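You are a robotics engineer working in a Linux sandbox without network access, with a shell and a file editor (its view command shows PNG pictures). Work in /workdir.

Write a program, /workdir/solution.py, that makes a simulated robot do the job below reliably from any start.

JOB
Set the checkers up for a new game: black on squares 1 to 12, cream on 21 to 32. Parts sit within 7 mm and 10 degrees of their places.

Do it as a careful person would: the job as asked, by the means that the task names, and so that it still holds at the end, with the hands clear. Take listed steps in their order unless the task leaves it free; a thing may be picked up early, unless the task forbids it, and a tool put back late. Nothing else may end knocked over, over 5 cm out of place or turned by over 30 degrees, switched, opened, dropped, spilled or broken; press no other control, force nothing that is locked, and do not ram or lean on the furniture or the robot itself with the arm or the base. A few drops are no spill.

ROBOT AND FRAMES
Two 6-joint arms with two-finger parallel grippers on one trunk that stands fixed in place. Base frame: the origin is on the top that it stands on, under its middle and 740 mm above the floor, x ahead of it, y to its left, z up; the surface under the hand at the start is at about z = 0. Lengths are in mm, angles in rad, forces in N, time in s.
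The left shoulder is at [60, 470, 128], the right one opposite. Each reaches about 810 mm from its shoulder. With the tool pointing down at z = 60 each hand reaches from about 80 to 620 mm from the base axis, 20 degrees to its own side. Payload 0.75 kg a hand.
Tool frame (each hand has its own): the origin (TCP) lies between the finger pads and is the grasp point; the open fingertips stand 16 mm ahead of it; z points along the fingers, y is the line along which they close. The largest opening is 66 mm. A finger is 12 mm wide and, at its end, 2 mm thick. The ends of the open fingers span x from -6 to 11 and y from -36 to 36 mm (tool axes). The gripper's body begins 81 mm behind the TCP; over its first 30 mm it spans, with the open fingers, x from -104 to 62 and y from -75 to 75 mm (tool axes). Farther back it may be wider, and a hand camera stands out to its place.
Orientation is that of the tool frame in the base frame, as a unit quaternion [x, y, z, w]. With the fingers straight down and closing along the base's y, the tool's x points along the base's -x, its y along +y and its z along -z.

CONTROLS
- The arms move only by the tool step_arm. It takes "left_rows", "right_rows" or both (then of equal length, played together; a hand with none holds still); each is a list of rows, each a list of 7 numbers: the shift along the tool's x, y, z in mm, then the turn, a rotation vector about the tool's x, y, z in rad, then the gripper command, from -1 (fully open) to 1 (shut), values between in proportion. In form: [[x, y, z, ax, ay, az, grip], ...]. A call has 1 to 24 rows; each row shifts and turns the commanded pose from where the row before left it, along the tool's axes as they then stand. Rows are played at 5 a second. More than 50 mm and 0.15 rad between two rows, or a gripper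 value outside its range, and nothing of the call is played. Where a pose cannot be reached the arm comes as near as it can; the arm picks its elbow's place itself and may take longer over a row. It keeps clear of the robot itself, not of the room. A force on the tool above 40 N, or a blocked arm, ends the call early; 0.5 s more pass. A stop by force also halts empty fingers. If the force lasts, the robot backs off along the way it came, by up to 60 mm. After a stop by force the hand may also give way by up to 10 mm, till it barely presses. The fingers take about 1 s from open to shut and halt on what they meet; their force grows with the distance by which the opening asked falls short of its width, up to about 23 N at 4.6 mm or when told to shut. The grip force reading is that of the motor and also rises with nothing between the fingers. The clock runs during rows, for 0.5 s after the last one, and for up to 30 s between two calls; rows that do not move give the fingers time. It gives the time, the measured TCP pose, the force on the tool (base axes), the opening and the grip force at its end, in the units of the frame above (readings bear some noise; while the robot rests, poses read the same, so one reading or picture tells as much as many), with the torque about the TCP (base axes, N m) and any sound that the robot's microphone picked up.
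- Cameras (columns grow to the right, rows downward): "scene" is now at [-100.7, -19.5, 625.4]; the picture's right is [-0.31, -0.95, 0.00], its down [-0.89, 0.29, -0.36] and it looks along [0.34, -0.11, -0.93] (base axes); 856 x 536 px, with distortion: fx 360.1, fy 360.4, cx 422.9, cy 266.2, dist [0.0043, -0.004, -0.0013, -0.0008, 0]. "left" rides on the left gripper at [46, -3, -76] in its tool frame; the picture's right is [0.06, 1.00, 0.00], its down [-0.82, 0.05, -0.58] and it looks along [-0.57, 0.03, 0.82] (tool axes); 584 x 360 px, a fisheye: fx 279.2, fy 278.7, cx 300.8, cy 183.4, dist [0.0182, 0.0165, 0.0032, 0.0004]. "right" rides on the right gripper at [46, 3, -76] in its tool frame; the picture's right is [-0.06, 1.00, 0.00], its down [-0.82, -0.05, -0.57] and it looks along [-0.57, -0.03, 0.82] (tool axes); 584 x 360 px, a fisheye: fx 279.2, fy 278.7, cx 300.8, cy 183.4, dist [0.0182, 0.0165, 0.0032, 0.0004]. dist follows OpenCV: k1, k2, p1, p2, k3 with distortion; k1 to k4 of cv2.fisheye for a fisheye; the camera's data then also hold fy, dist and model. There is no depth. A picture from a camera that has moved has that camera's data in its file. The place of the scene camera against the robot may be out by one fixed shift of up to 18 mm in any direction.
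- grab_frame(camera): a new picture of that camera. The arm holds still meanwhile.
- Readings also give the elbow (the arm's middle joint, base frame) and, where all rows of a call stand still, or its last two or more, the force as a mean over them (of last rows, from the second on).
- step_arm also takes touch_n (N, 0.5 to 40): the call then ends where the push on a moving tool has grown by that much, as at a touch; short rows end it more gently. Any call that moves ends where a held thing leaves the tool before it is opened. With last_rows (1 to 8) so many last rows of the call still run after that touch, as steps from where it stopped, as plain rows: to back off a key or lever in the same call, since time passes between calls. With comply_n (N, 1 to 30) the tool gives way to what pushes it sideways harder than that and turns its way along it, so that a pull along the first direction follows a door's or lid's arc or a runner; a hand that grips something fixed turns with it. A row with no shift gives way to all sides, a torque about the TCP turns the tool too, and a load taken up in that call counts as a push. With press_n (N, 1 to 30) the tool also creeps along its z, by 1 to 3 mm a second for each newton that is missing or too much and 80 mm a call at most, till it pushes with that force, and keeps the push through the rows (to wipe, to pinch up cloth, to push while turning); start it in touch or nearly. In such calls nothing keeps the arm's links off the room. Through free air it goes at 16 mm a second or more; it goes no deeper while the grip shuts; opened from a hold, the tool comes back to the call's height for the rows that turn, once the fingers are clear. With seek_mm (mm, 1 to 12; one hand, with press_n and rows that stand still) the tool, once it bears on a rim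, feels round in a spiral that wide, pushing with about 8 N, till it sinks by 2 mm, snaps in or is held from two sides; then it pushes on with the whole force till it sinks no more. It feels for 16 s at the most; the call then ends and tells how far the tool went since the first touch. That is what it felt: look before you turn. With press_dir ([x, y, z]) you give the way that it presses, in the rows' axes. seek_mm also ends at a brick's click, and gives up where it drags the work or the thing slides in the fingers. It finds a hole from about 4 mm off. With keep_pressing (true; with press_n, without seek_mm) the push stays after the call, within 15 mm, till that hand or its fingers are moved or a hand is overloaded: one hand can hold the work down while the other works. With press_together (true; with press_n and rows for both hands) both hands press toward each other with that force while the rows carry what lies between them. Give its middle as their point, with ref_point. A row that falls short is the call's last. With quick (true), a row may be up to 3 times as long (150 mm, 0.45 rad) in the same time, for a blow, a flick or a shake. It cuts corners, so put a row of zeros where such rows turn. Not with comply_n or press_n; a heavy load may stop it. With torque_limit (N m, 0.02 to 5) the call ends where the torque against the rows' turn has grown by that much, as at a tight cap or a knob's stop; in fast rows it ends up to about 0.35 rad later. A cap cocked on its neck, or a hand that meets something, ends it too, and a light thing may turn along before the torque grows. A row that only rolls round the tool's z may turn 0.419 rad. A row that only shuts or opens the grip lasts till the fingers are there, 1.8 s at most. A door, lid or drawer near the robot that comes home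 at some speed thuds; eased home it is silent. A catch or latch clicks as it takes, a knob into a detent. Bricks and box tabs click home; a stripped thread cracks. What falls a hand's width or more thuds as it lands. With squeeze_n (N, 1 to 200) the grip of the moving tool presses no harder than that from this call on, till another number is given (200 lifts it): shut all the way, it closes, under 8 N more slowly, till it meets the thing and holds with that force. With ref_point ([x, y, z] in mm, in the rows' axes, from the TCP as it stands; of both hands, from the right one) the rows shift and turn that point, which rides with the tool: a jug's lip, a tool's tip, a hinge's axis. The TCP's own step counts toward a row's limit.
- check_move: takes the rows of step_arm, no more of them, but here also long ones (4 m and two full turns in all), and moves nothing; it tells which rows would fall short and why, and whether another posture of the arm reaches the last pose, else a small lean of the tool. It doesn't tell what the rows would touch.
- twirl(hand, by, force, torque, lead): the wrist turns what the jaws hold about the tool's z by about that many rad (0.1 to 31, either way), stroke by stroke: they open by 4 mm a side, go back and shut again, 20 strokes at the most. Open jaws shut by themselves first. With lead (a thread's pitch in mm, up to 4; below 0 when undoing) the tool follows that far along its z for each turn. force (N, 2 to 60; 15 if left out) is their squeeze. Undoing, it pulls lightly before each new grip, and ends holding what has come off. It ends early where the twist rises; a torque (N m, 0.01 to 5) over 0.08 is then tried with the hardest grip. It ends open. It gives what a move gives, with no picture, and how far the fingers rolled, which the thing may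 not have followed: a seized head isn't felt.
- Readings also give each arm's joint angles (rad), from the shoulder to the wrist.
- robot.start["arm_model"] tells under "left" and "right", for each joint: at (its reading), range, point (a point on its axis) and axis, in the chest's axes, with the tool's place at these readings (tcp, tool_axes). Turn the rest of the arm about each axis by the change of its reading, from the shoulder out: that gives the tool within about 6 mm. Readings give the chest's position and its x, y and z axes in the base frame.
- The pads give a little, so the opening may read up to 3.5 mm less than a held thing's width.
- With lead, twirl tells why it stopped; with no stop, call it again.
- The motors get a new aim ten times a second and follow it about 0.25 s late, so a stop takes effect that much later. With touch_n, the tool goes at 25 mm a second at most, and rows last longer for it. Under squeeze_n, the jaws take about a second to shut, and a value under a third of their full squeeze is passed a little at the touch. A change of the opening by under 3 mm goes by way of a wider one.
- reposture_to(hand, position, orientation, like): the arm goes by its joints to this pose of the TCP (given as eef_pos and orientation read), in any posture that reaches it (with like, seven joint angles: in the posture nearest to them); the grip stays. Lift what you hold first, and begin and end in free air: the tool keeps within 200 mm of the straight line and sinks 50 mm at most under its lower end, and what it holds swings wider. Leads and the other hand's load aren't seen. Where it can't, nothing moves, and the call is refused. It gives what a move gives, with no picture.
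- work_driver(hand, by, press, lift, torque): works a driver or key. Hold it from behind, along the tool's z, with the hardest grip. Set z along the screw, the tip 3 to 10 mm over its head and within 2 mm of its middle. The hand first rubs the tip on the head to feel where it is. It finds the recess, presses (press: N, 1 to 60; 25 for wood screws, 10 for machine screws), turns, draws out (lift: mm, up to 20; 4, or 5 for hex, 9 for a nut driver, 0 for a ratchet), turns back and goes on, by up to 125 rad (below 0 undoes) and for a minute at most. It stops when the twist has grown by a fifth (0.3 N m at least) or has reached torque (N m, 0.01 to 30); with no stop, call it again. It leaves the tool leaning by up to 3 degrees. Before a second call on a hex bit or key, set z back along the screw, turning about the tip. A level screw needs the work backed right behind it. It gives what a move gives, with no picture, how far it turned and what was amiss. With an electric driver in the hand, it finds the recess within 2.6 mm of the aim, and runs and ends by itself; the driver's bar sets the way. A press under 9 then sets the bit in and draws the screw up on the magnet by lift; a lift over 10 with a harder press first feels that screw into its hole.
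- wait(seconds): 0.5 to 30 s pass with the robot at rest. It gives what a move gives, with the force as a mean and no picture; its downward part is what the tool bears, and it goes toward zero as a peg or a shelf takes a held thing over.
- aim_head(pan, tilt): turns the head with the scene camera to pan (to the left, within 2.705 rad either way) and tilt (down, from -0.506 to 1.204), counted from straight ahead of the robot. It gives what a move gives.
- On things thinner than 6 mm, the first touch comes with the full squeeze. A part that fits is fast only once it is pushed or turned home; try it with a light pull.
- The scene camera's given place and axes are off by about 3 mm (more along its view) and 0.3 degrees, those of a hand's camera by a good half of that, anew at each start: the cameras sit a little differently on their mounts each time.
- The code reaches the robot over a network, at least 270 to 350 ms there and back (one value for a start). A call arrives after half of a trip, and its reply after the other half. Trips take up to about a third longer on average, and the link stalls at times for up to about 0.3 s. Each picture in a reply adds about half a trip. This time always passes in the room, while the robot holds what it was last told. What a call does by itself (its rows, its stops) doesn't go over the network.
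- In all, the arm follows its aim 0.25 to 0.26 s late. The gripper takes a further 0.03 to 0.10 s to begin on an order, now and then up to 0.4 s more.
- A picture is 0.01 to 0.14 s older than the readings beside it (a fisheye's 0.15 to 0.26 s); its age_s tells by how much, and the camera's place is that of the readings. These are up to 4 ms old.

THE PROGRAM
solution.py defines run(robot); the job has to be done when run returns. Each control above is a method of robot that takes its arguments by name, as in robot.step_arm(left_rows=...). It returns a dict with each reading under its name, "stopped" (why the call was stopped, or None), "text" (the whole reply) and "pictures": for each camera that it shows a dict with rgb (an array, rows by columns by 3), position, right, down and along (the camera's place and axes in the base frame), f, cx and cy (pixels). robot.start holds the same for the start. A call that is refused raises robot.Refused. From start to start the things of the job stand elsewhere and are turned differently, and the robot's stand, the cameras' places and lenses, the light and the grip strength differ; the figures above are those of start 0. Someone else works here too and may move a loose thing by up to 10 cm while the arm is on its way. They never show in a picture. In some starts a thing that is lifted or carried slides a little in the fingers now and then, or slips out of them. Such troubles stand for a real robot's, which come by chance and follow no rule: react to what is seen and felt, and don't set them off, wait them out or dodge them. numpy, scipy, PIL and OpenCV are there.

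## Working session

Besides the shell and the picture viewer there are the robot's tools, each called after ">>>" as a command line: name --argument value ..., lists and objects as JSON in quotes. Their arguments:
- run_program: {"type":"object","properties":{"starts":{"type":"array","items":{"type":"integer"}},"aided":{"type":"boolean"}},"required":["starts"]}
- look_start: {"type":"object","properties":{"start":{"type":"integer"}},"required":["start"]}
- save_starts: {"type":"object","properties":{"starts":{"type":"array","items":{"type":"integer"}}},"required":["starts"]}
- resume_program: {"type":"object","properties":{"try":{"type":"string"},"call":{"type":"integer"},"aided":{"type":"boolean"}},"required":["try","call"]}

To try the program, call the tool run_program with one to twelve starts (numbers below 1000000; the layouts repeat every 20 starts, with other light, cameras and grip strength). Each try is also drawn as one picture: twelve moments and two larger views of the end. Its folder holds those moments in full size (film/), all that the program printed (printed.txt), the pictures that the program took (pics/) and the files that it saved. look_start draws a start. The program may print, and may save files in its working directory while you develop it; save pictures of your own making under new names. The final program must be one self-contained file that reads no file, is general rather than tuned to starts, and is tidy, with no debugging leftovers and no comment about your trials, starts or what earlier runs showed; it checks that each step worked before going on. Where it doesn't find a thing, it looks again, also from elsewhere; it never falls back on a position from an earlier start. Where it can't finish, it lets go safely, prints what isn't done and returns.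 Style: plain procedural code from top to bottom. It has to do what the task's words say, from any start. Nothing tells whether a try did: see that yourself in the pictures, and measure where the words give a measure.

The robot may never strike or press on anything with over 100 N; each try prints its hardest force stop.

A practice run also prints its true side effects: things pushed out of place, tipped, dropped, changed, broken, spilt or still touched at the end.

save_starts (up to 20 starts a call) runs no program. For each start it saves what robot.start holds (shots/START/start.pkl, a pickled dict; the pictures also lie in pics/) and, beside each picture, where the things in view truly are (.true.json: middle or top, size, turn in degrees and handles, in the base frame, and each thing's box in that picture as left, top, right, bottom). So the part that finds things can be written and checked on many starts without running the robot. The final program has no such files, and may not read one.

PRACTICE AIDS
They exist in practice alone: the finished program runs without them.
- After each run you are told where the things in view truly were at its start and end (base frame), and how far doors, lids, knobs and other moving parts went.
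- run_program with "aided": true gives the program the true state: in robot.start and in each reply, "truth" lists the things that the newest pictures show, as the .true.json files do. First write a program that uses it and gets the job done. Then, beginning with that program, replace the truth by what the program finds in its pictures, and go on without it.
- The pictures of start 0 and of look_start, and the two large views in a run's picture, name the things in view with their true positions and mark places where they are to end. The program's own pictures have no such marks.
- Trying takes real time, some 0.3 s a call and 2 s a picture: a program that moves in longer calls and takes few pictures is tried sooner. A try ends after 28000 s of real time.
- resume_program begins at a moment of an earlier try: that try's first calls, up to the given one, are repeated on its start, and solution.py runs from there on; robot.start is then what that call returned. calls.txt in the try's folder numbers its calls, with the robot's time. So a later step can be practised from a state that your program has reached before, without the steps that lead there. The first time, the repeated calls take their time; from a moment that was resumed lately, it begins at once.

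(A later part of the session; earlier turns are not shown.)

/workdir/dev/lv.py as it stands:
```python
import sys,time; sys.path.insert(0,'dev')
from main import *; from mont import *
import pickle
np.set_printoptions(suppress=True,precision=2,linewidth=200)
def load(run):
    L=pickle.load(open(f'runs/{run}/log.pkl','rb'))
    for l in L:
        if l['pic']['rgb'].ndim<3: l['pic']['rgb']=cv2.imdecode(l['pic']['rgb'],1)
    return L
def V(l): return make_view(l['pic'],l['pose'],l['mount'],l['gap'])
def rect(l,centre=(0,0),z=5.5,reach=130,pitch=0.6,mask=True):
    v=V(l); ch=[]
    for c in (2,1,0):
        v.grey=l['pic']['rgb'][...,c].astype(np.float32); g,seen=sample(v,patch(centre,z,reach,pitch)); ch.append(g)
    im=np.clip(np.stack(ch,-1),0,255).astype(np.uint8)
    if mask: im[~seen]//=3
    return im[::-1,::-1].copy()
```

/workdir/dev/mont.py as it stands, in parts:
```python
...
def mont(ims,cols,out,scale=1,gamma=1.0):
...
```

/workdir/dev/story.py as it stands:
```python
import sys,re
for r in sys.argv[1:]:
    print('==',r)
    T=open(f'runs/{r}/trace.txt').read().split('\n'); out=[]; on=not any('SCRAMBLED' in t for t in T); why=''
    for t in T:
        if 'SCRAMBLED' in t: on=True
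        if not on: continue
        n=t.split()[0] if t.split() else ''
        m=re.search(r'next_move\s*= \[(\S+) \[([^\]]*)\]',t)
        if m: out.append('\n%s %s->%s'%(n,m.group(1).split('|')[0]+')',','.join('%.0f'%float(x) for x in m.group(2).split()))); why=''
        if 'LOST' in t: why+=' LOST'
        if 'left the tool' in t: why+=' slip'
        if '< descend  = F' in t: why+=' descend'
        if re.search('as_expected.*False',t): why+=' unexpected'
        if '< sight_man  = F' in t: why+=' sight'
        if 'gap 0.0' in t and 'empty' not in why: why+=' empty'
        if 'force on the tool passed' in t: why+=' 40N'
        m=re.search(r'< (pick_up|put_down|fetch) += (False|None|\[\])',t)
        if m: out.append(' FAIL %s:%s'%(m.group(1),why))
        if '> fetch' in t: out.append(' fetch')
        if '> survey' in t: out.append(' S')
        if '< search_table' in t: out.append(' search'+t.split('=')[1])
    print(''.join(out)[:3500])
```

>>> run_program --starts '[120,123,125,127,128,130,131,134,136,138,139,142]'

```text
start 120: the program ran to its end; ended at 501 s after 370 calls; force stops 0; side effects: none; picture: runs/034_start120/film.png
truly, at the start (base frame, mm): checker middle [351.0, -262.0, 21.0], turned 4.0 degrees; checker middle [351.0, -206.0, 21.0], turned -68.0 degrees; checker middle [352.0, -151.0, 21.0], turned -33.0 degrees; checker middle [351.0, -95.0, 21.0], turned -170.0 degrees; checker middle [323.0, -178.0, 21.0], turned -28.0 degrees; checker middle [323.0, -123.0, 21.0], turned 18.0 degrees; checker middle [324.0, -68.0, 21.0], turned 91.0 degrees; checker middle [156.0, -234.0, 21.0], turned 104.0 degrees; checker middle [157.0, -178.0, 21.0], turned -132.0 degrees; checker middle [158.0, -123.0,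 21.0], turned -86.0 degrees; checker middle [158.0, -68.0, 21.0], turned -5.0 degrees; checker middle [184.0, -262.0, 21.0], turned -61.0 degrees; checker middle [184.0, -151.0, 21.0], turned -107.0 degrees; checker middle [212.0, -178.0, 21.0], turned -17.0 degrees; checker middle [214.0, -68.0, 21.0], turned -79.0 degrees; checker middle [270.0, -234.0, 21.0], turned -128.0 degrees
truly, at the end (base frame, mm): checker middle [352.0, -261.0, 21.0], turned 5.0 degrees; checker middle [351.0, -206.0, 21.0], turned -67.0 degrees; checker middle [351.0, -150.0, 21.0], turned -32.0 degrees; checker middle [350.0, -95.0, 21.0], turned -170.0 degrees; checker middle [323.0, -178.0, 21.0], turned -27.0 degrees; checker middle [323.0, -123.0, 21.0], turned 18.0 degrees; checker middle [323.0, -67.0, 21.0], turned 92.0 degrees; checker middle [157.0, -235.0, 21.0], turned 104.0 degrees; checker middle [157.0, -180.0, 21.0], turned -131.0 degrees; checker middle [157.0, -124.0, 21.0], turned -85.0 degrees; checker middle [157.0, -69.0, 21.0], turned -5.0 degrees; checker middle [184.0, -263.0, 21.0], turned -61.0 degrees; checker middle [183.0, -152.0, 21.0], turned -106.0 degrees; checker middle [212.0, -179.0, 21.0], turned -16.0 degrees; checker middle [213.0, -68.0, 21.0], turned -79.0 degrees; checker middle [296.0, -265.0, 21.0], turned -37.0 degrees
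The checkers are set up.
calls 370 surveys 3 picks 9 fails 0 cpu 45

start 123: the program ran to its end; ended at 627 s after 451 calls; force stops 0; side effects: none; picture: runs/034_start123/film.png
truly, at the start (base frame, mm): checker middle [351.0, -262.0, 21.0], turned 4.0 degrees; checker middle [351.0, -206.0, 21.0], turned -68.0 degrees; checker middle [352.0, -151.0, 21.0], turned -33.0 degrees; checker middle [351.0, -95.0, 21.0], turned -170.0 degrees; checker middle [323.0, -178.0, 21.0], turned -28.0 degrees; checker middle [323.0, -123.0, 21.0], turned 18.0 degrees; checker middle [324.0, -68.0, 21.0], turned 91.0 degrees; checker middle [156.0, -234.0, 21.0], turned 104.0 degrees; checker middle [157.0, -178.0, 21.0], turned -132.0 degrees; checker middle [158.0, -123.0, 21.0], turned -86.0 degrees; checker middle [158.0, -68.0, 21.0], turned -5.0 degrees; checker middle [184.0, -262.0, 21.0], turned -61.0 degrees; checker middle [184.0, -151.0, 21.0], turned -107.0 degrees; checker middle [212.0, -178.0, 21.0], turned -17.0 degrees; checker middle [214.0, -68.0, 21.0], turned -79.0 degrees; checker middle [270.0, -234.0, 21.0], turned -128.0 degrees
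truly, at the end (base frame, mm): checker middle [349.0, -268.0, 21.0], turned 3.0 degrees; checker middle [350.0, -212.0, 21.0], turned -69.0 degrees; checker middle [352.0, -157.0, 21.0], turned -34.0 degrees; checker middle [353.0, -101.0, 21.0], turned -172.0 degrees; checker middle [323.0, -184.0, 21.0], turned -29.0 degrees; checker middle [325.0, -128.0, 21.0], turned 16.0 degrees; checker middle [327.0, -73.0, 21.0], turned 90.0 degrees; checker middle [155.0, -235.0, 21.0], turned 102.0 degrees; checker middle [157.0, -179.0, 21.0], turned -133.0 degrees; checker middle [159.0, -124.0, 21.0], turned -87.0 degrees; checker middle [161.0, -69.0, 21.0], turned -7.0 degrees; checker middle [181.0, -263.0, 21.0], turned -63.0 degrees; checker middle [184.0, -152.0, 21.0], turned -108.0 degrees; checker middle [212.0, -181.0, 21.0], turned -18.0 degrees; checker middle [217.0, -70.0, 21.0], turned -81.0 degrees; checker middle [292.0, -269.0, 21.0], turned -35.0 degrees
The checkers are set up.
calls 451 surveys 5 picks 11 fails 2 cpu 64

start 125: the program ran to its end; ended at 518 s after 396 calls; force stops 0; side effects: none; picture: runs/034_start125/film.png
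truly, at the start (base frame, mm): checker middle [351.0, -262.0, 21.0], turned 4.0 degrees; checker middle [351.0, -206.0, 21.0], turned -68.0 degrees; checker middle [351.0, -151.0, 21.0], turned -33.0 degrees; checker middle [351.0, -95.0, 21.0], turned -170.0 degrees; checker middle [323.0, -179.0, 21.0], turned -28.0 degrees; checker middle [323.0, -123.0, 21.0], turned 18.0 degrees; checker middle [324.0, -68.0, 21.0], turned 91.0 degrees; checker middle [156.0, -234.0, 21.0], turned 104.0 degrees; checker middle [157.0, -179.0, 21.0], turned -132.0 degrees; checker middle [158.0, -123.0, 21.0], turned -86.0 degrees; checker middle [158.0, -68.0, 21.0], turned -5.0 degrees; checker middle [184.0, -262.0, 21.0], turned -61.0 degrees; checker middle [184.0, -151.0, 21.0], turned -107.0 degrees; checker middle [212.0, -179.0, 21.0], turned -17.0 degrees; checker middle [214.0, -68.0, 21.0], turned -79.0 degrees; checker middle [270.0, -234.0, 21.0], turned -128.0 degrees
truly, at the end (base frame, mm): checker middle [352.0, -265.0, 21.0], turned 3.0 degrees; checker middle [353.0, -210.0, 21.0], turned -69.0 degrees; checker middle [355.0, -154.0, 21.0], turned -34.0 degrees; checker middle [355.0, -99.0, 21.0], turned -171.0 degrees; checker middle [326.0, -181.0, 21.0], turned -29.0 degrees; checker middle [327.0, -126.0, 21.0], turned 17.0 degrees; checker middle [328.0, -71.0, 21.0], turned 90.0 degrees; checker middle [158.0, -234.0, 21.0], turned 103.0 degrees; checker middle [160.0, -178.0, 21.0], turned -133.0 degrees; checker middle [161.0, -123.0, 21.0], turned -87.0 degrees; checker middle [162.0, -68.0, 21.0], turned -6.0 degrees; checker middle [185.0, -262.0, 21.0], turned -62.0 degrees; checker middle [187.0, -151.0, 21.0], turned -108.0 degrees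; checker middle [215.0, -179.0, 21.0], turned -18.0 degrees; checker middle [218.0, -69.0, 21.0], turned -80.0 degrees; checker middle [295.0, -266.0, 21.0], turned -39.0 degrees
The checkers are set up.
calls 396 surveys 3 picks 10 fails 0 cpu 50

start 127: the program ran to its end; ended at 475 s after 359 calls; force stops 0; side effects: none; picture: runs/034_start127/film.png
truly, at the start (base frame, mm): checker middle [351.0, -312.0, 21.0], turned 4.0 degrees; checker middle [351.0, -256.0, 21.0], turned -68.0 degrees; checker middle [352.0, -201.0, 21.0], turned -33.0 degrees; checker middle [351.0, -145.0, 21.0], turned -170.0 degrees; checker middle [323.0, -228.0, 21.0], turned -28.0 degrees; checker middle [323.0, -173.0, 21.0], turned 18.0 degrees; checker middle [324.0, -118.0, 21.0], turned 91.0 degrees; checker middle [156.0, -284.0, 21.0], turned 104.0 degrees; checker middle [157.0, -228.0, 21.0], turned -132.0 degrees; checker middle [158.0, -173.0, 21.0], turned -86.0 degrees; checker middle [158.0, -118.0, 21.0], turned -5.0 degrees; checker middle [184.0, -312.0, 21.0], turned -61.0 degrees; checker middle [184.0, -201.0, 21.0], turned -107.0 degrees; checker middle [212.0, -228.0, 21.0], turned -17.0 degrees; checker middle [214.0, -118.0, 21.0], turned -79.0 degrees; checker middle [270.0, -284.0, 21.0], turned -128.0 degrees
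truly, at the end (base frame, mm): checker middle [353.0, -301.0, 21.0], turned 4.0 degrees; checker middle [352.0, -245.0, 21.0], turned -68.0 degrees; checker middle [353.0, -190.0, 21.0], turned -33.0 degrees; checker middle [353.0, -134.0, 21.0], turned -170.0 degrees; checker middle [325.0, -218.0, 21.0], turned -28.0 degrees; checker middle [325.0, -162.0, 21.0], turned 18.0 degrees; checker middle [325.0, -107.0, 21.0], turned 91.0 degrees; checker middle [158.0, -273.0, 21.0], turned 104.0 degrees; checker middle [159.0, -217.0, 21.0], turned -132.0 degrees; checker middle [160.0, -162.0, 21.0], turned -86.0 degrees; checker middle [159.0, -107.0, 21.0], turned -5.0 degrees; checker middle [185.0, -301.0, 21.0], turned -61.0 degrees; checker middle [185.0, -190.0, 21.0], turned -107.0 degrees; checker middle [214.0, -218.0, 21.0], turned -17.0 degrees; checker middle [216.0, -107.0, 21.0], turned -79.0 degrees; checker middle [297.0, -303.0, 21.0], turned -36.0 degrees
The checkers are set up.
calls 359 surveys 3 picks 9 fails 0 cpu 45

start 128: the program ran to its end; ended at 576 s after 433 calls; force stops 0; side effects: none; picture: runs/034_start128/film.png
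truly, at the start (base frame, mm): checker middle [351.0, -262.0, 21.0], turned 4.0 degrees; checker middle [351.0, -206.0, 21.0], turned -68.0 degrees; checker middle [352.0, -151.0, 21.0], turned -33.0 degrees; checker middle [351.0, -95.0, 21.0], turned -170.0 degrees; checker middle [323.0, -178.0, 21.0], turned -28.0 degrees; checker middle [323.0, -123.0, 21.0], turned 18.0 degrees; checker middle [324.0, -68.0, 21.0], turned 91.0 degrees; checker middle [156.0, -234.0, 21.0], turned 104.0 degrees; checker middle [157.0, -178.0, 21.0], turned -132.0 degrees; checker middle [158.0, -123.0, 21.0], turned -86.0 degrees; checker middle [158.0, -68.0, 21.0], turned -5.0 degrees; checker middle [184.0, -262.0, 21.0], turned -61.0 degrees; checker middle [184.0, -151.0, 21.0], turned -107.0 degrees; checker middle [212.0, -178.0, 21.0], turned -17.0 degrees; checker middle [214.0, -68.0, 21.0], turned -79.0 degrees; checker middle [270.0, -234.0, 21.0], turned -128.0 degrees
truly, at the end (base frame, mm): checker middle [347.0, -266.0, 21.0], turned 3.0 degrees; checker middle [348.0, -211.0, 21.0], turned -69.0 degrees; checker middle [349.0, -155.0, 21.0], turned -34.0 degrees; checker middle [350.0, -100.0, 21.0], turned -171.0 degrees; checker middle [321.0, -183.0, 21.0], turned -28.0 degrees; checker middle [321.0, -127.0, 21.0], turned 17.0 degrees; checker middle [323.0, -72.0, 21.0], turned 90.0 degrees; checker middle [153.0, -235.0, 21.0], turned 103.0 degrees; checker middle [155.0, -180.0, 21.0], turned -133.0 degrees; checker middle [156.0, -125.0, 21.0], turned -86.0 degrees; checker middle [157.0, -69.0, 21.0], turned -6.0 degrees; checker middle [180.0, -264.0, 21.0], turned -62.0 degrees; checker middle [181.0, -153.0, 21.0], turned -108.0 degrees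; checker middle [210.0, -181.0, 21.0], turned -18.0 degrees; checker middle [213.0, -70.0, 21.0], turned -80.0 degrees; checker middle [291.0, -268.0, 21.0], turned -38.0 degrees
The checkers are set up.
calls 433 surveys 4 picks 10 fails 1 cpu 63

start 130: the program ran to its end; ended at 481 s after 357 calls; force stops 0; side effects: none; picture: runs/034_start130/film.png
truly, at the start (base frame, mm): checker middle [351.0, -262.0, 21.0], turned 4.0 degrees; checker middle [351.0, -206.0, 21.0], turned -68.0 degrees; checker middle [351.0, -151.0, 21.0], turned -33.0 degrees; checker middle [351.0, -95.0, 21.0], turned -170.0 degrees; checker middle [323.0, -179.0, 21.0], turned -28.0 degrees; checker middle [323.0, -123.0, 21.0], turned 18.0 degrees; checker middle [324.0, -68.0, 21.0], turned 91.0 degrees; checker middle [156.0, -234.0, 21.0], turned 104.0 degrees; checker middle [157.0, -179.0, 21.0], turned -132.0 degrees; checker middle [158.0, -123.0, 21.0], turned -86.0 degrees; checker middle [158.0, -68.0, 21.0], turned -5.0 degrees; checker middle [184.0, -262.0, 21.0], turned -61.0 degrees; checker middle [184.0, -151.0, 21.0], turned -107.0 degrees; checker middle [212.0, -179.0, 21.0], turned -17.0 degrees; checker middle [214.0, -68.0, 21.0], turned -79.0 degrees; checker middle [270.0, -234.0, 21.0], turned -128.0 degrees
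truly, at the end (base frame, mm): checker middle [355.0, -257.0, 21.0], turned 4.0 degrees; checker middle [355.0, -201.0, 21.0], turned -68.0 degrees; checker middle [357.0, -146.0, 21.0], turned -33.0 degrees; checker middle [357.0, -90.0, 21.0], turned -171.0 degrees; checker middle [328.0, -173.0, 21.0], turned -28.0 degrees; checker middle [329.0, -118.0, 21.0], turned 17.0 degrees; checker middle [330.0, -62.0, 21.0], turned 91.0 degrees; checker middle [161.0, -227.0, 21.0], turned 103.0 degrees; checker middle [162.0, -171.0, 21.0], turned -132.0 degrees; checker middle [163.0, -116.0, 21.0], turned -86.0 degrees; checker middle [164.0, -60.0, 21.0], turned -6.0 degrees; checker middle [188.0, -255.0, 21.0], turned -62.0 degrees; checker middle [189.0, -144.0, 21.0], turned -107.0 degrees; checker middle [217.0, -172.0, 21.0], turned -17.0 degrees; checker middle [220.0, -61.0, 21.0], turned -80.0 degrees; checker middle [298.0, -259.0, 21.0], turned -38.0 degrees
The checkers are set up.
calls 357 surveys 3 picks 9 fails 0 cpu 45

start 131: the program ran to its end; ended at 486 s after 362 calls; force stops 0; side effects: none; picture: runs/034_start131/film.png
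truly, at the start (base frame, mm): checker middle [351.0, -262.0, 21.0], turned 4.0 degrees; checker middle [351.0, -206.0, 21.0], turned -68.0 degrees; checker middle [352.0, -151.0, 21.0], turned -33.0 degrees; checker middle [351.0, -95.0, 21.0], turned -170.0 degrees; checker middle [323.0, -178.0, 21.0], turned -28.0 degrees; checker middle [323.0, -123.0, 21.0], turned 18.0 degrees; checker middle [324.0, -68.0, 21.0], turned 91.0 degrees; checker middle [156.0, -234.0, 21.0], turned 104.0 degrees; checker middle [157.0, -178.0, 21.0], turned -132.0 degrees; checker middle [158.0, -123.0, 21.0], turned -86.0 degrees; checker middle [158.0, -68.0, 21.0], turned -5.0 degrees; checker middle [184.0, -262.0, 21.0], turned -61.0 degrees; checker middle [184.0, -151.0, 21.0], turned -107.0 degrees; checker middle [212.0, -178.0, 21.0], turned -17.0 degrees; checker middle [214.0, -68.0, 21.0], turned -79.0 degrees; checker middle [270.0, -234.0, 21.0], turned -128.0 degrees
truly, at the end (base frame, mm): checker middle [357.0, -244.0, 21.0], turned 6.0 degrees; checker middle [355.0, -188.0, 21.0], turned -66.0 degrees; checker middle [354.0, -133.0, 21.0], turned -31.0 degrees; checker middle [352.0, -78.0, 21.0], turned -168.0 degrees; checker middle [327.0, -162.0, 21.0], turned -26.0 degrees; checker middle [325.0, -106.0, 21.0], turned 20.0 degrees; checker middle [323.0, -51.0, 21.0], turned 93.0 degrees; checker middle [161.0, -223.0, 21.0], turned 106.0 degrees; checker middle [161.0, -167.0, 21.0], turned -130.0 degrees; checker middle [159.0, -112.0, 21.0], turned -84.0 degrees; checker middle [157.0, -57.0, 21.0], turned -3.0 degrees; checker middle [190.0, -249.0, 21.0], turned -59.0 degrees; checker middle [186.0, -139.0, 21.0], turned -105.0 degrees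; checker middle [216.0, -165.0, 21.0], turned -15.0 degrees; checker middle [213.0, -55.0, 21.0], turned -77.0 degrees; checker middle [301.0, -249.0, 21.0], turned -35.0 degrees
The checkers are set up.
calls 362 surveys 3 picks 9 fails 0 cpu 48

start 134: the program ran to its end; ended at 530 s after 387 calls; force stops 0; side effects: none; picture: runs/034_start134/film.png
truly, at the start (base frame, mm): checker middle [351.0, -262.0, 21.0], turned 4.0 degrees; checker middle [351.0, -206.0, 21.0], turned -68.0 degrees; checker middle [351.0, -151.0, 21.0], turned -33.0 degrees; checker middle [351.0, -95.0, 21.0], turned -170.0 degrees; checker middle [323.0, -179.0, 21.0], turned -28.0 degrees; checker middle [323.0, -123.0, 21.0], turned 18.0 degrees; checker middle [324.0, -68.0, 21.0], turned 91.0 degrees; checker middle [156.0, -234.0, 21.0], turned 104.0 degrees; checker middle [157.0, -179.0, 21.0], turned -132.0 degrees; checker middle [158.0, -123.0, 21.0], turned -86.0 degrees; checker middle [158.0, -68.0, 21.0], turned -5.0 degrees; checker middle [184.0, -262.0, 21.0], turned -61.0 degrees; checker middle [184.0, -151.0, 21.0], turned -107.0 degrees; checker middle [212.0, -179.0, 21.0], turned -17.0 degrees; checker middle [214.0, -68.0, 21.0], turned -79.0 degrees; checker middle [270.0, -234.0, 21.0], turned -128.0 degrees
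truly, at the end (base frame, mm): checker middle [357.0, -240.0, 21.0], turned 4.0 degrees; checker middle [357.0, -185.0, 21.0], turned -68.0 degrees; checker middle [358.0, -129.0, 21.0], turned -33.0 degrees; checker middle [358.0, -74.0, 21.0], turned -170.0 degrees; checker middle [330.0, -157.0, 21.0], turned -28.0 degrees; checker middle [330.0, -101.0, 21.0], turned 18.0 degrees; checker middle [331.0, -46.0, 21.0], turned 91.0 degrees; checker middle [162.0, -211.0, 21.0], turned 104.0 degrees; checker middle [164.0, -156.0, 21.0], turned -132.0 degrees; checker middle [164.0, -101.0, 21.0], turned -86.0 degrees; checker middle [165.0, -45.0, 21.0], turned -6.0 degrees; checker middle [190.0, -239.0, 21.0], turned -62.0 degrees; checker middle [190.0, -128.0, 21.0], turned -107.0 degrees; checker middle [219.0, -156.0, 21.0], turned -17.0 degrees; checker middle [221.0, -45.0, 21.0], turned -79.0 degrees; checker middle [301.0, -241.0, 21.0], turned -37.0 degrees
The checkers are set up.
calls 387 surveys 4 picks 10 fails 1 cpu 54

start 136: the program ran to its end; ended at 494 s after 366 calls; force stops 0; side effects: none; picture: runs/034_start136/film.png
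truly, at the start (base frame, mm): checker middle [451.0, -262.0, 21.0], turned 4.0 degrees; checker middle [451.0, -206.0, 21.0], turned -68.0 degrees; checker middle [451.0, -151.0, 21.0], turned -33.0 degrees; checker middle [451.0, -96.0, 21.0], turned -170.0 degrees; checker middle [423.0, -179.0, 21.0], turned -28.0 degrees; checker middle [423.0, -123.0, 21.0], turned 18.0 degrees; checker middle [424.0, -68.0, 21.0], turned 91.0 degrees; checker middle [256.0, -234.0, 21.0], turned 104.0 degrees; checker middle [257.0, -179.0, 21.0], turned -132.0 degrees; checker middle [258.0, -123.0, 21.0], turned -86.0 degrees; checker middle [258.0, -68.0, 21.0], turned -5.0 degrees; checker middle [284.0, -262.0, 21.0], turned -61.0 degrees; checker middle [284.0, -151.0, 21.0], turned -107.0 degrees; checker middle [312.0, -179.0, 21.0], turned -17.0 degrees; checker middle [314.0, -68.0, 21.0], turned -79.0 degrees; checker middle [370.0, -234.0, 21.0], turned -128.0 degrees
truly, at the end (base frame, mm): checker middle [455.0, -257.0, 21.0], turned 6.0 degrees; checker middle [454.0, -201.0, 21.0], turned -66.0 degrees; checker middle [453.0, -146.0, 21.0], turned -31.0 degrees; checker middle [452.0, -91.0, 21.0], turned -169.0 degrees; checker middle [426.0, -174.0, 21.0], turned -26.0 degrees; checker middle [424.0, -119.0, 21.0], turned 19.0 degrees; checker middle [424.0, -63.0, 21.0], turned 93.0 degrees; checker middle [260.0, -233.0, 21.0], turned 105.0 degrees; checker middle [260.0, -178.0, 21.0], turned -130.0 degrees; checker middle [259.0, -123.0, 21.0], turned -84.0 degrees; checker middle [258.0, -67.0, 21.0], turned -4.0 degrees; checker middle [288.0, -260.0, 21.0], turned -60.0 degrees; checker middle [286.0, -150.0, 21.0], turned -105.0 degrees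; checker middle [315.0, -177.0, 21.0], turned -15.0 degrees; checker middle [314.0, -66.0, 21.0], turned -78.0 degrees; checker middle [400.0, -261.0, 21.0], turned -37.0 degrees
The checkers are set up.
calls 366 surveys 3 picks 9 fails 0 cpu 49

start 138: the program ran to its end; ended at 703 s after 506 calls; force stops 0; side effects: none; picture: runs/034_start138/film.png
truly, at the start (base frame, mm): checker middle [351.0, -262.0, 21.0], turned 4.0 degrees; checker middle [351.0, -206.0, 21.0], turned -68.0 degrees; checker middle [352.0, -151.0, 21.0], turned -33.0 degrees; checker middle [351.0, -95.0, 21.0], turned -170.0 degrees; checker middle [323.0, -178.0, 21.0], turned -28.0 degrees; checker middle [323.0, -123.0, 21.0], turned 18.0 degrees; checker middle [324.0, -68.0, 21.0], turned 91.0 degrees; checker middle [156.0, -234.0, 21.0], turned 104.0 degrees; checker middle [157.0, -178.0, 21.0], turned -132.0 degrees; checker middle [158.0, -123.0, 21.0], turned -86.0 degrees; checker middle [158.0, -68.0, 21.0], turned -5.0 degrees; checker middle [184.0, -262.0, 21.0], turned -61.0 degrees; checker middle [184.0, -151.0, 21.0], turned -107.0 degrees; checker middle [212.0, -178.0, 21.0], turned -17.0 degrees; checker middle [214.0, -68.0, 21.0], turned -79.0 degrees; checker middle [270.0, -234.0, 21.0], turned -128.0 degrees
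truly, at the end (base frame, mm): checker middle [354.0, -272.0, 21.0], turned 8.0 degrees; checker middle [351.0, -216.0, 21.0], turned -64.0 degrees; checker middle [348.0, -161.0, 21.0], turned -29.0 degrees; checker middle [344.0, -106.0, 21.0], turned -167.0 degrees; checker middle [322.0, -190.0, 21.0], turned -24.0 degrees; checker middle [318.0, -135.0, 21.0], turned 21.0 degrees; checker middle [315.0, -80.0, 21.0], turned 95.0 degrees; checker middle [158.0, -256.0, 21.0], turned 107.0 degrees; checker middle [156.0, -201.0, 21.0], turned -128.0 degrees; checker middle [153.0, -145.0, 21.0], turned -82.0 degrees; checker middle [150.0, -90.0, 21.0], turned -2.0 degrees; checker middle [187.0, -282.0, 21.0], turned -58.0 degrees; checker middle [181.0, -171.0, 21.0], turned -103.0 degrees; checker middle [211.0, -197.0, 21.0], turned -13.0 degrees; checker middle [206.0, -87.0, 21.0], turned -76.0 degrees; checker middle [299.0, -277.0, 21.0], turned -34.0 degrees
The checkers are set up.
calls 506 surveys 6 picks 11 fails 1 cpu 76

start 139: the program ran to its end; ended at 483 s after 364 calls; force stops 0; side effects: none; picture: runs/034_start139/film.png
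truly, at the start (base frame, mm): checker middle [351.0, -262.0, 21.0], turned 4.0 degrees; checker middle [351.0, -206.0, 21.0], turned -68.0 degrees; checker middle [351.0, -151.0, 21.0], turned -33.0 degrees; checker middle [351.0, -95.0, 21.0], turned -170.0 degrees; checker middle [323.0, -179.0, 21.0], turned -28.0 degrees; checker middle [323.0, -123.0, 21.0], turned 18.0 degrees; checker middle [324.0, -68.0, 21.0], turned 91.0 degrees; checker middle [156.0, -234.0, 21.0], turned 104.0 degrees; checker middle [157.0, -179.0, 21.0], turned -132.0 degrees; checker middle [158.0, -123.0, 21.0], turned -86.0 degrees; checker middle [158.0, -68.0, 21.0], turned -5.0 degrees; checker middle [184.0, -262.0, 21.0], turned -61.0 degrees; checker middle [184.0, -151.0, 21.0], turned -107.0 degrees; checker middle [212.0, -179.0, 21.0], turned -17.0 degrees; checker middle [214.0, -68.0, 21.0], turned -79.0 degrees; checker middle [270.0, -234.0, 21.0], turned -128.0 degrees
truly, at the end (base frame, mm): checker middle [352.0, -273.0, 21.0], turned 5.0 degrees; checker middle [351.0, -217.0, 21.0], turned -67.0 degrees; checker middle [351.0, -162.0, 21.0], turned -32.0 degrees; checker middle [350.0, -107.0, 21.0], turned -169.0 degrees; checker middle [323.0, -190.0, 21.0], turned -27.0 degrees; checker middle [322.0, -135.0, 21.0], turned 19.0 degrees; checker middle [322.0, -79.0, 21.0], turned 92.0 degrees; checker middle [157.0, -248.0, 21.0], turned 105.0 degrees; checker middle [158.0, -193.0, 21.0], turned -131.0 degrees; checker middle [157.0, -137.0, 21.0], turned -85.0 degrees; checker middle [156.0, -82.0, 21.0], turned -4.0 degrees; checker middle [185.0, -276.0, 21.0], turned -60.0 degrees; checker middle [183.0, -165.0, 21.0], turned -106.0 degrees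; checker middle [212.0, -192.0, 21.0], turned -16.0 degrees; checker middle [212.0, -81.0, 21.0], turned -78.0 degrees; checker middle [296.0, -276.0, 21.0], turned -36.0 degrees
The checkers are set up.
calls 364 surveys 3 picks 9 fails 0 cpu 49

start 142: the program ran to its end; ended at 491 s after 376 calls; force stops 0; side effects: none; picture: runs/034_start142/film.png
truly, at the start (base frame, mm): checker middle [401.0, -262.0, 21.0], turned 4.0 degrees; checker middle [401.0, -206.0, 21.0], turned -68.0 degrees; checker middle [401.0, -151.0, 21.0], turned -33.0 degrees; checker middle [401.0, -96.0, 21.0], turned -170.0 degrees; checker middle [373.0, -179.0, 21.0], turned -28.0 degrees; checker middle [373.0, -123.0, 21.0], turned 18.0 degrees; checker middle [374.0, -68.0, 21.0], turned 91.0 degrees; checker middle [206.0, -234.0, 21.0], turned 104.0 degrees; checker middle [207.0, -179.0, 21.0], turned -132.0 degrees; checker middle [208.0, -123.0, 21.0], turned -86.0 degrees; checker middle [208.0, -68.0, 21.0], turned -5.0 degrees; checker middle [234.0, -262.0, 21.0], turned -61.0 degrees; checker middle [234.0, -151.0, 21.0], turned -107.0 degrees; checker middle [262.0, -179.0, 21.0], turned -17.0 degrees; checker middle [264.0, -68.0, 21.0], turned -79.0 degrees; checker middle [320.0, -234.0, 21.0], turned -128.0 degrees
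truly, at the end (base frame, mm): checker middle [396.0, -280.0, 21.0], turned 4.0 degrees; checker middle [396.0, -225.0, 21.0], turned -68.0 degrees; checker middle [397.0, -170.0, 21.0], turned -33.0 degrees; checker middle [397.0, -114.0, 21.0], turned -170.0 degrees; checker middle [369.0, -197.0, 21.0], turned -28.0 degrees; checker middle [369.0, -142.0, 21.0], turned 18.0 degrees; checker middle [370.0, -86.0, 21.0], turned 91.0 degrees; checker middle [201.0, -252.0, 21.0], turned 104.0 degrees; checker middle [203.0, -196.0, 21.0], turned -132.0 degrees; checker middle [204.0, -141.0, 21.0], turned -86.0 degrees; checker middle [204.0, -86.0, 21.0], turned -6.0 degrees; checker middle [229.0, -280.0, 21.0], turned -62.0 degrees; checker middle [229.0, -169.0, 21.0], turned -107.0 degrees; checker middle [258.0, -197.0, 21.0], turned -17.0 degrees; checker middle [260.0, -86.0, 21.0], turned -79.0 degrees; checker middle [339.0, -283.0, 21.0], turned -37.0 degrees
The checkers are set up.
calls 376 surveys 3 picks 9 fails 0 cpu 49
```

```bash
cd /workdir; python dev/story.py 034_start123 034_start125 034_start128 034_start134 034_start138 | cut -c1-160; python dev/sum.py 034 | grep -v "^==" | grep -v kicks | cut -c1-160 | head -30; python dev/rel.py 034 | head -4; grep -h -A2 "> inspect" runs/034*/trace.txt | grep -E "> inspect|look" | cut -c1-100; grep -h -A4 "> inspect" runs/034*/trace.txt | grep -E "look|find_men" | cut -c1-120 | head -20
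```

```text
== 034_start123
 S
31 c(-13.6,16.8,0)->-42,42,0
61 b(12.9,41.1,0)->42,14,0
93 b(16.0,-66.7,0)->42,-97,0
123 b(15.6,99.6,0)->42,69,0
159 c(-11.2,72.2,0)->-69,69,0
190 b(12.9,-13.5,0)->69,-69,0
223 c(42.8,-38.8,0)->-69,-42,0
254 b(-41.0,-67.0,0)->42,-42,0
286 c(163.0,-165.1,-18)->-42,-69,0 S
311 X(-43.5,-73.9,0)->-50,-170,-18 FAIL pick_up: S
350 X(-46.5,-73.2,0)->-50,-170,-18 FAIL pick_up: empty S
388 c(167.1,-157.3,-18)->-42,-69,0 S
== 034_start125
 S
31 c(-13.7,17.0,0)->-42,42,0
61 c(-41.4,35.5,0)->-42,42,0
93 b(12.9,41.0,0)->42,14,0
124 b(16.0,-66.8,0)->42,-97,0
154 b(15.3,99.5,0)->42,69,0
186 c(-11.4,72.3,0)->-69,69,0
218 b(12.9,-13.8,0)->69,-69,0
249 c(42.8,-38.7,0)->-69,-42,0
280 b(-41.2,-67.0,0)->42,-42,0
310 c(7.5,-144.7,-18)->-42,-69,0 S
333 c(7.5,-143.1,-18)->-42,-69,0 S
== 034_start128
 S
42 c(-13.9,16.9,0)->-42,42,0
72 b(12.8,40.9,0)->42,14,0
102 b(15.5,-66.8,0)->42,-97,0
132 b(15.3,99.9,0)->42,69,0 FAIL put_down: sight S
192 c(-11.5,72.2,0)->-69,69,0
223 b(12.9,-13.7,0)->69,-69,0
255 c(42.8,-38.7,0)->-69,-42,0
284 b(-41.3,-67.1,0)->42,-42,0
314 b(43.6,78.3,0)->42,69,0
345 c(113.5,-190.8,-18)->-42,-69,0 S
368 c(115.7,-185.2,-18)->-42,-69,0 S
== 034_start134
 S
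31 c(-14.0,16.9,0)->-42,42,0
61 b(12.9,41.1,0)->42,14,0
92 b(15.9,-66.9,0)->42,-97,0
123 b(15.6,99.5,0)->42,69,0
156 c(-11.4,72.1,0)->-69,69,0
186 b(13.0,-13.6,0)->69,-69,0
218 c(42.7,-38.7,0)->-69,-42,0
249 b(-41.0,-67.1,0)->42,-42,0
280 c(136.6,-89.4,-18)->-42,-69,0 S
303 c(150.4,150.6,-18)->-42,-69,0 FAIL pick_up: S
328 c(150.7,151.2,-18)->-42,-69,0 S
== 034_start138
 S
33 c(-13.6,16.9,0)->-42,42,0
63 b(12.9,-13.2,0)->42,14,0
94 b(15.9,-66.8,0)->42,-97,0
125 b(15.2,99.8,0)->42,69,0
158 c(-11.1,72.2,0)->-69,69,0
189 b(-41.1,-67.0,0)->69,-69,0
219 c(42.8,-38.6,0)->-42,-69,0
249 b(12.9,41.1,0)->42,-42,0
280 c(82.9,-167.9,-18)->-69,-42,0 S
305 b(53.6,80.5,0)->42,69,0
336 c(84.4,-139.2,-18)->-69,-42,0 S
359 c(86.3,-137.1,-18)->-69,-42,0 FAIL put_down: slip descend S
411 c(-65.4,-37.8,0)->-69,-42,0 S S
   324 < pick_up  = False
   364 < pick_up  = False
   165   < sight_man  = False
   165 < put_down  = False
   305   !! short ['right hand out of reach, approached as far as the arm can: row 11 (row 11: the arm is stretched; short by 6.0 mm 
   305 < pick_up  = False
   305     look #55  n 86 at [106.1  54.7  44. ] tip 43.6 dshift [  8.9 -13.2  -0.1] twist [ 0.7  0.2 -5.4]
   362     look #68  n 145 at [  79.7 -150.2   32.2] tip 32.1 dshift [ -5.3 -10.9  -0.1] twist [ 0.7 -0.1 -4.7]
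   387     !! stopped: stopped in row 2 (right hand): the held thing left the tool; the commanded pose is now the measured one
   387   < descend  = False
   387 < put_down  = False
   477 < draw_board  = None
n 110 rms 1.27
6.1 034_start125 err [ 0.2 -6.1] hand off [-0.7 -1. ] moved on opening [ 0.5 -0.2] dshift [ 0.4 -5.4] grip 2.1 release 3.2 yaw 0.0
2.6 034_start125 err [-2.1 -1.5] hand off [-2.1 -1.6] moved on opening [-0.6  0.3] dshift [0.6 0.2] grip 1.1 release 1.8 yaw 0.0
2.4 034_start142 err [ 2.3 -0.6] hand off [ 1.6 -0.4] moved on opening [-0.2 -0.1] dshift [-0.2  0.1] grip 0.9 release 2.1 yaw 0.0
305   > inspect  b(96.5,-39.5,0|0.42,0.15)
307     look #54  n 98 at [ 92.7 -43.8  41.2] tip 40.9 dshift [ 1.2 -2.4 -0.9] twist [ 1.2 -0.4 -1.3
309   > inspect  X(-43.5,-68.6,0|0.00,0.00)
311     look #54  n 196 at [-23.7 -68.7  45.7] tip 45.4 dshift [-0.7  1.9 -0.6] twist [-1.1  0.3  0.
348   > inspect  X(-40.1,-71.0,0|0.00,0.00)
350     look #64  n 193 at [-19.2 -69.4  46.6] tip 46.5 dshift [-1.1  2.2 -0.6] twist [-1.1  0.2  0.
 40   > inspect  b(97.1,-39.6,0|0.47,0.18)
 42     look #7  n 98 at [ 98.8 -41.8  44.4] tip 44.3 dshift [ 2.9 -1.5 -0.3] twist [ 2.6 -0.9 -0.7]
188   > inspect  b(43.5,78.2,0|0.41,0.15)
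190     look #35  n 144 at [63.9 78.2 45.3] tip 45.1 dshift [0.5 0.7 0.4] twist [ 2.5 -0.3  0. ]
190   > inspect  b(96.8,70.6,0|0.37,0.16)
192     look #36  n 110 at [96.8 70.4 45.3] tip 45.1 dshift [ 0.7  0.3 -0.4] twist [ 2.4 -0.3  0.1]
425   > inspect  b(40.8,69.1,0|0.49,0.14)
427     look #82  n 150 at [57.3 69.9 44. ] tip 43.7 dshift [0.6 0.9 0.4] twist [2.8 0.2 0.3]
358   > inspect  b(96.8,-39.5,0|0.42,0.17)
360     look #67  n 97 at [ 96.2 -43.9  45.2] tip 44.9 dshift [ 1.2 -4.3  0.4] twist [ 1.9 -0.4 -0.5
 31   > inspect  b(97.2,-39.5,0|0.45,0.18)
 33     look #7  n 97 at [ 95.7 -41.4  44.2] tip 43.7 dshift [ 0.2  0.3 -0.7] twist [ 0.6 -0.  -0.9]
303   > inspect  b(97.1,71.3,0|0.40,0.16)
305     look #55  n 86 at [106.1  54.7  44. ] tip 43.6 dshift [  8.9 -13.2  -0.1] twist [ 0.7  0.2 -
 40   > inspect  b(14.5,99.6,0|0.48,0.16)
 42     look #7  n 153 at [33.8 94.  42.5] tip 42.1 dshift [-0.4  0.1  0.3] twist [-2.1  3.6  1.8]
 42   > inspect  b(96.8,-39.6,0|0.46,0.17)
 44     look #8  n 96 at [ 97.5 -36.6  35.7] tip 35.6 dshift [-2.1  3.2 -1.5] twist [-1.1  4.   1.8]
368   > inspect  b(96.5,-39.9,0|0.47,0.17)
370     look #69  n 101 at [ 91.5 -39.9  43.7] tip 43.4 dshift [-2.6  3.9 -1.3] twist [-1.   3.8  2.
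307     look #54  n 98 at [ 92.7 -43.8  41.2] tip 40.9 dshift [ 1.2 -2.4 -0.9] twist [ 1.2 -0.4 -1.3]
307     find_men [ 96.5 -39.5   0. ] = [b(68.9,-69.7,0|0.77,0.57) b(96.1,-39.3,0|0.62,0.47) b(69.7,-11.1,0|0.59,0.25) b(
311     look #54  n 196 at [-23.7 -68.7  45.7] tip 45.4 dshift [-0.7  1.9 -0.6] twist [-1.1  0.3  0.4]
311     find_men [-43.5 -68.6   0. ] = [c(-69.4,-93.8,0|0.59,0.50)]
350     look #64  n 193 at [-19.2 -69.4  46.6] tip 46.5 dshift [-1.1  2.2 -0.6] twist [-1.1  0.2  0.4]
350     find_men [-40.1 -71.    0. ] = []
 42     look #7  n 98 at [ 98.8 -41.8  44.4] tip 44.3 dshift [ 2.9 -1.5 -0.3] twist [ 2.6 -0.9 -0.7]
 42     find_men [ 97.1 -39.6   0. ] = [b(69.4,-11.4,0|0.54,0.23) b(96.0,-39.5,0|0.54,0.43)]
190     look #35  n 144 at [63.9 78.2 45.3] tip 45.1 dshift [0.5 0.7 0.4] twist [ 2.5 -0.3  0. ]
190     find_men [43.5 78.2  0. ] = [b(69.0,44.6,0|0.66,0.48) b(43.6,78.3,0|0.62,0.36) b(68.7,99.9,0|0.50,0.17) b(93.5,7
192     look #36  n 110 at [96.8 70.4 45.3] tip 45.1 dshift [ 0.7  0.3 -0.4] twist [ 2.4 -0.3  0.1]
192     find_men [96.8 70.6  0. ] = [b(69.2,44.5,0|0.73,0.63) b(69.6,99.8,0|0.62,0.33) b(96.6,71.5,0|0.51,0.35) b(46.6,7
427     look #82  n 150 at [57.3 69.9 44. ] tip 43.7 dshift [0.6 0.9 0.4] twist [2.8 0.2 0.3]
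427     find_men [40.8 69.1  0. ] = [b(68.9,44.4,0|0.63,0.44) b(40.5,69.7,0|0.62,0.37) b(69.0,99.9,0|0.49,0.22)]
360     look #67  n 97 at [ 96.2 -43.9  45.2] tip 44.9 dshift [ 1.2 -4.3  0.4] twist [ 1.9 -0.4 -0.5]
360     find_men [ 96.8 -39.5   0. ] = [b(69.5,-68.3,0|0.84,0.65) b(96.3,-39.5,0|0.63,0.41) b(69.4,-11.1,0|0.57,0.29)]
 33     look #7  n 97 at [ 95.7 -41.4  44.2] tip 43.7 dshift [ 0.2  0.3 -0.7] twist [ 0.6 -0.  -0.9]
 33     find_men [ 97.2 -39.5   0. ] = [b(69.7,-11.2,0|0.60,0.29) b(96.3,-39.3,0|0.60,0.40)]
305     look #55  n 86 at [106.1  54.7  44. ] tip 43.6 dshift [  8.9 -13.2  -0.1] twist [ 0.7  0.2 -5.4]
305     find_men [97.1 71.3  0. ] = [b(69.2,44.1,0|0.70,0.46) b(70.5,99.5,0|0.60,0.39) b(97.0,71.1,0|0.57,0.26)]
```

```bash
cd /workdir; cat > dev/t33.py <<'EOF'
exec(open('dev/lv.py').read())
L=load('034_start123')
ims=[rect(L[i],(-42,-69),0,45,0.35) for i in (51,52,53,54,55,56,61,62,63,64)]
mont(ims,5,'pics/m.png',1,0.7)
EOF
python dev/t33.py; awk '$1>=309 && $1<=325' runs/034_start123/trace.txt | grep -v " drive " | cut -c1-150 | head -24
```

```text
309   look #53  n 242 at [-72.2 -57.9  83.7] tip 83.2 dshift [ 1.  -2.4  0.7] twist [-1.2 -0.   0.3]
309   find_men [0. 0. 0.] = [c(-95.8,44.6,0|0.81,0.48) c(-97.4,-66.2,0|0.81,0.52) c(-70.2,-93.9,0|0.81,0.50) c(-42.5,40.5,0|0.79,0.49) b(69.4,-69.5,0|
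309    find_on_edge 1 = [X(-43.5,-68.6,0|0.00,0.00)]
309   > inspect  X(-43.5,-68.6,0|0.00,0.00)
311     look #54  n 196 at [-23.7 -68.7  45.7] tip 45.4 dshift [-0.7  1.9 -0.6] twist [-1.1  0.3  0.4]
311     find_men [-43.5 -68.6   0. ] = [c(-69.4,-93.8,0|0.59,0.50)]
311      find_on_edge [view] 1 = [X(-43.5,-73.9,0|0.00,0.00)]
311   < inspect  = [c(-95.8,44.6,0|0.81,0.48) c(-97.4,-66.2,0|0.81,0.52) c(-70.2,-93.9,0|0.81,0.50) c(-42.5,40.5,0|0.79,0.49) b(69.4,-69.5,0|0.75,0.57
311   find_men [  0.   0. -18.] = [b(-7.1,230.0,-18|0.46,0.20) c(167.5,-157.2,-18|0.44,0.10) c(151.6,179.1,-18|0.35,0.06)]
311   bare 170,-100 170,-50 170,0 170,50 170,100 50,170 0,170 -50,170 -100,170 -100,-170 -50,-170 -0,-170 50,-170
311 < survey  = [c(-95.8,44.6,0|0.81,0.48) c(-97.4,-66.2,0|0.81,0.52) c(-70.2,-93.9,0|0.81,0.50) c(-42.5,40.5,0|0.79,0.49) b(69.4,-69.5,0|0.75,0.57) c
311  whats_left 1 = square 21 lacks its cream man; a man is astray on the board
311  next_move  = [X(-43.5,-73.9,0|0.00,0.00) [ -50. -170.  -18.]]
311 > pick_up  X(-43.5,-73.9,0|0.00,0.00)
312    choose_yaw  [-43.5 -73.9   0. ] = 0.00
313   > sight_man  X(-43.5,-73.9,0|0.00,0.00)
314     look #55  n 187 at [-41.5 -76.   30.8] tip 30.4 dshift [ 0.5 -0.8  0.2] twist [-1.2  0.2  0.4]
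314   < sight_man  = True
314   > descend  [-43.5 -73.9   0. ] 8.50 0.00
318   < descend  = True
318   > sight_man  X(-43.5,-73.9,0|0.00,0.00)
319     look #56  n 154 at [-44.2 -72.8   8.1] tip 8.0 dshift [-0.6  0.3 -0.1] twist [-1.1  0.2  0.5]
319   < sight_man  = True
319   > descend  [-43.5 -73.9   0. ] 2.80 0.00
```

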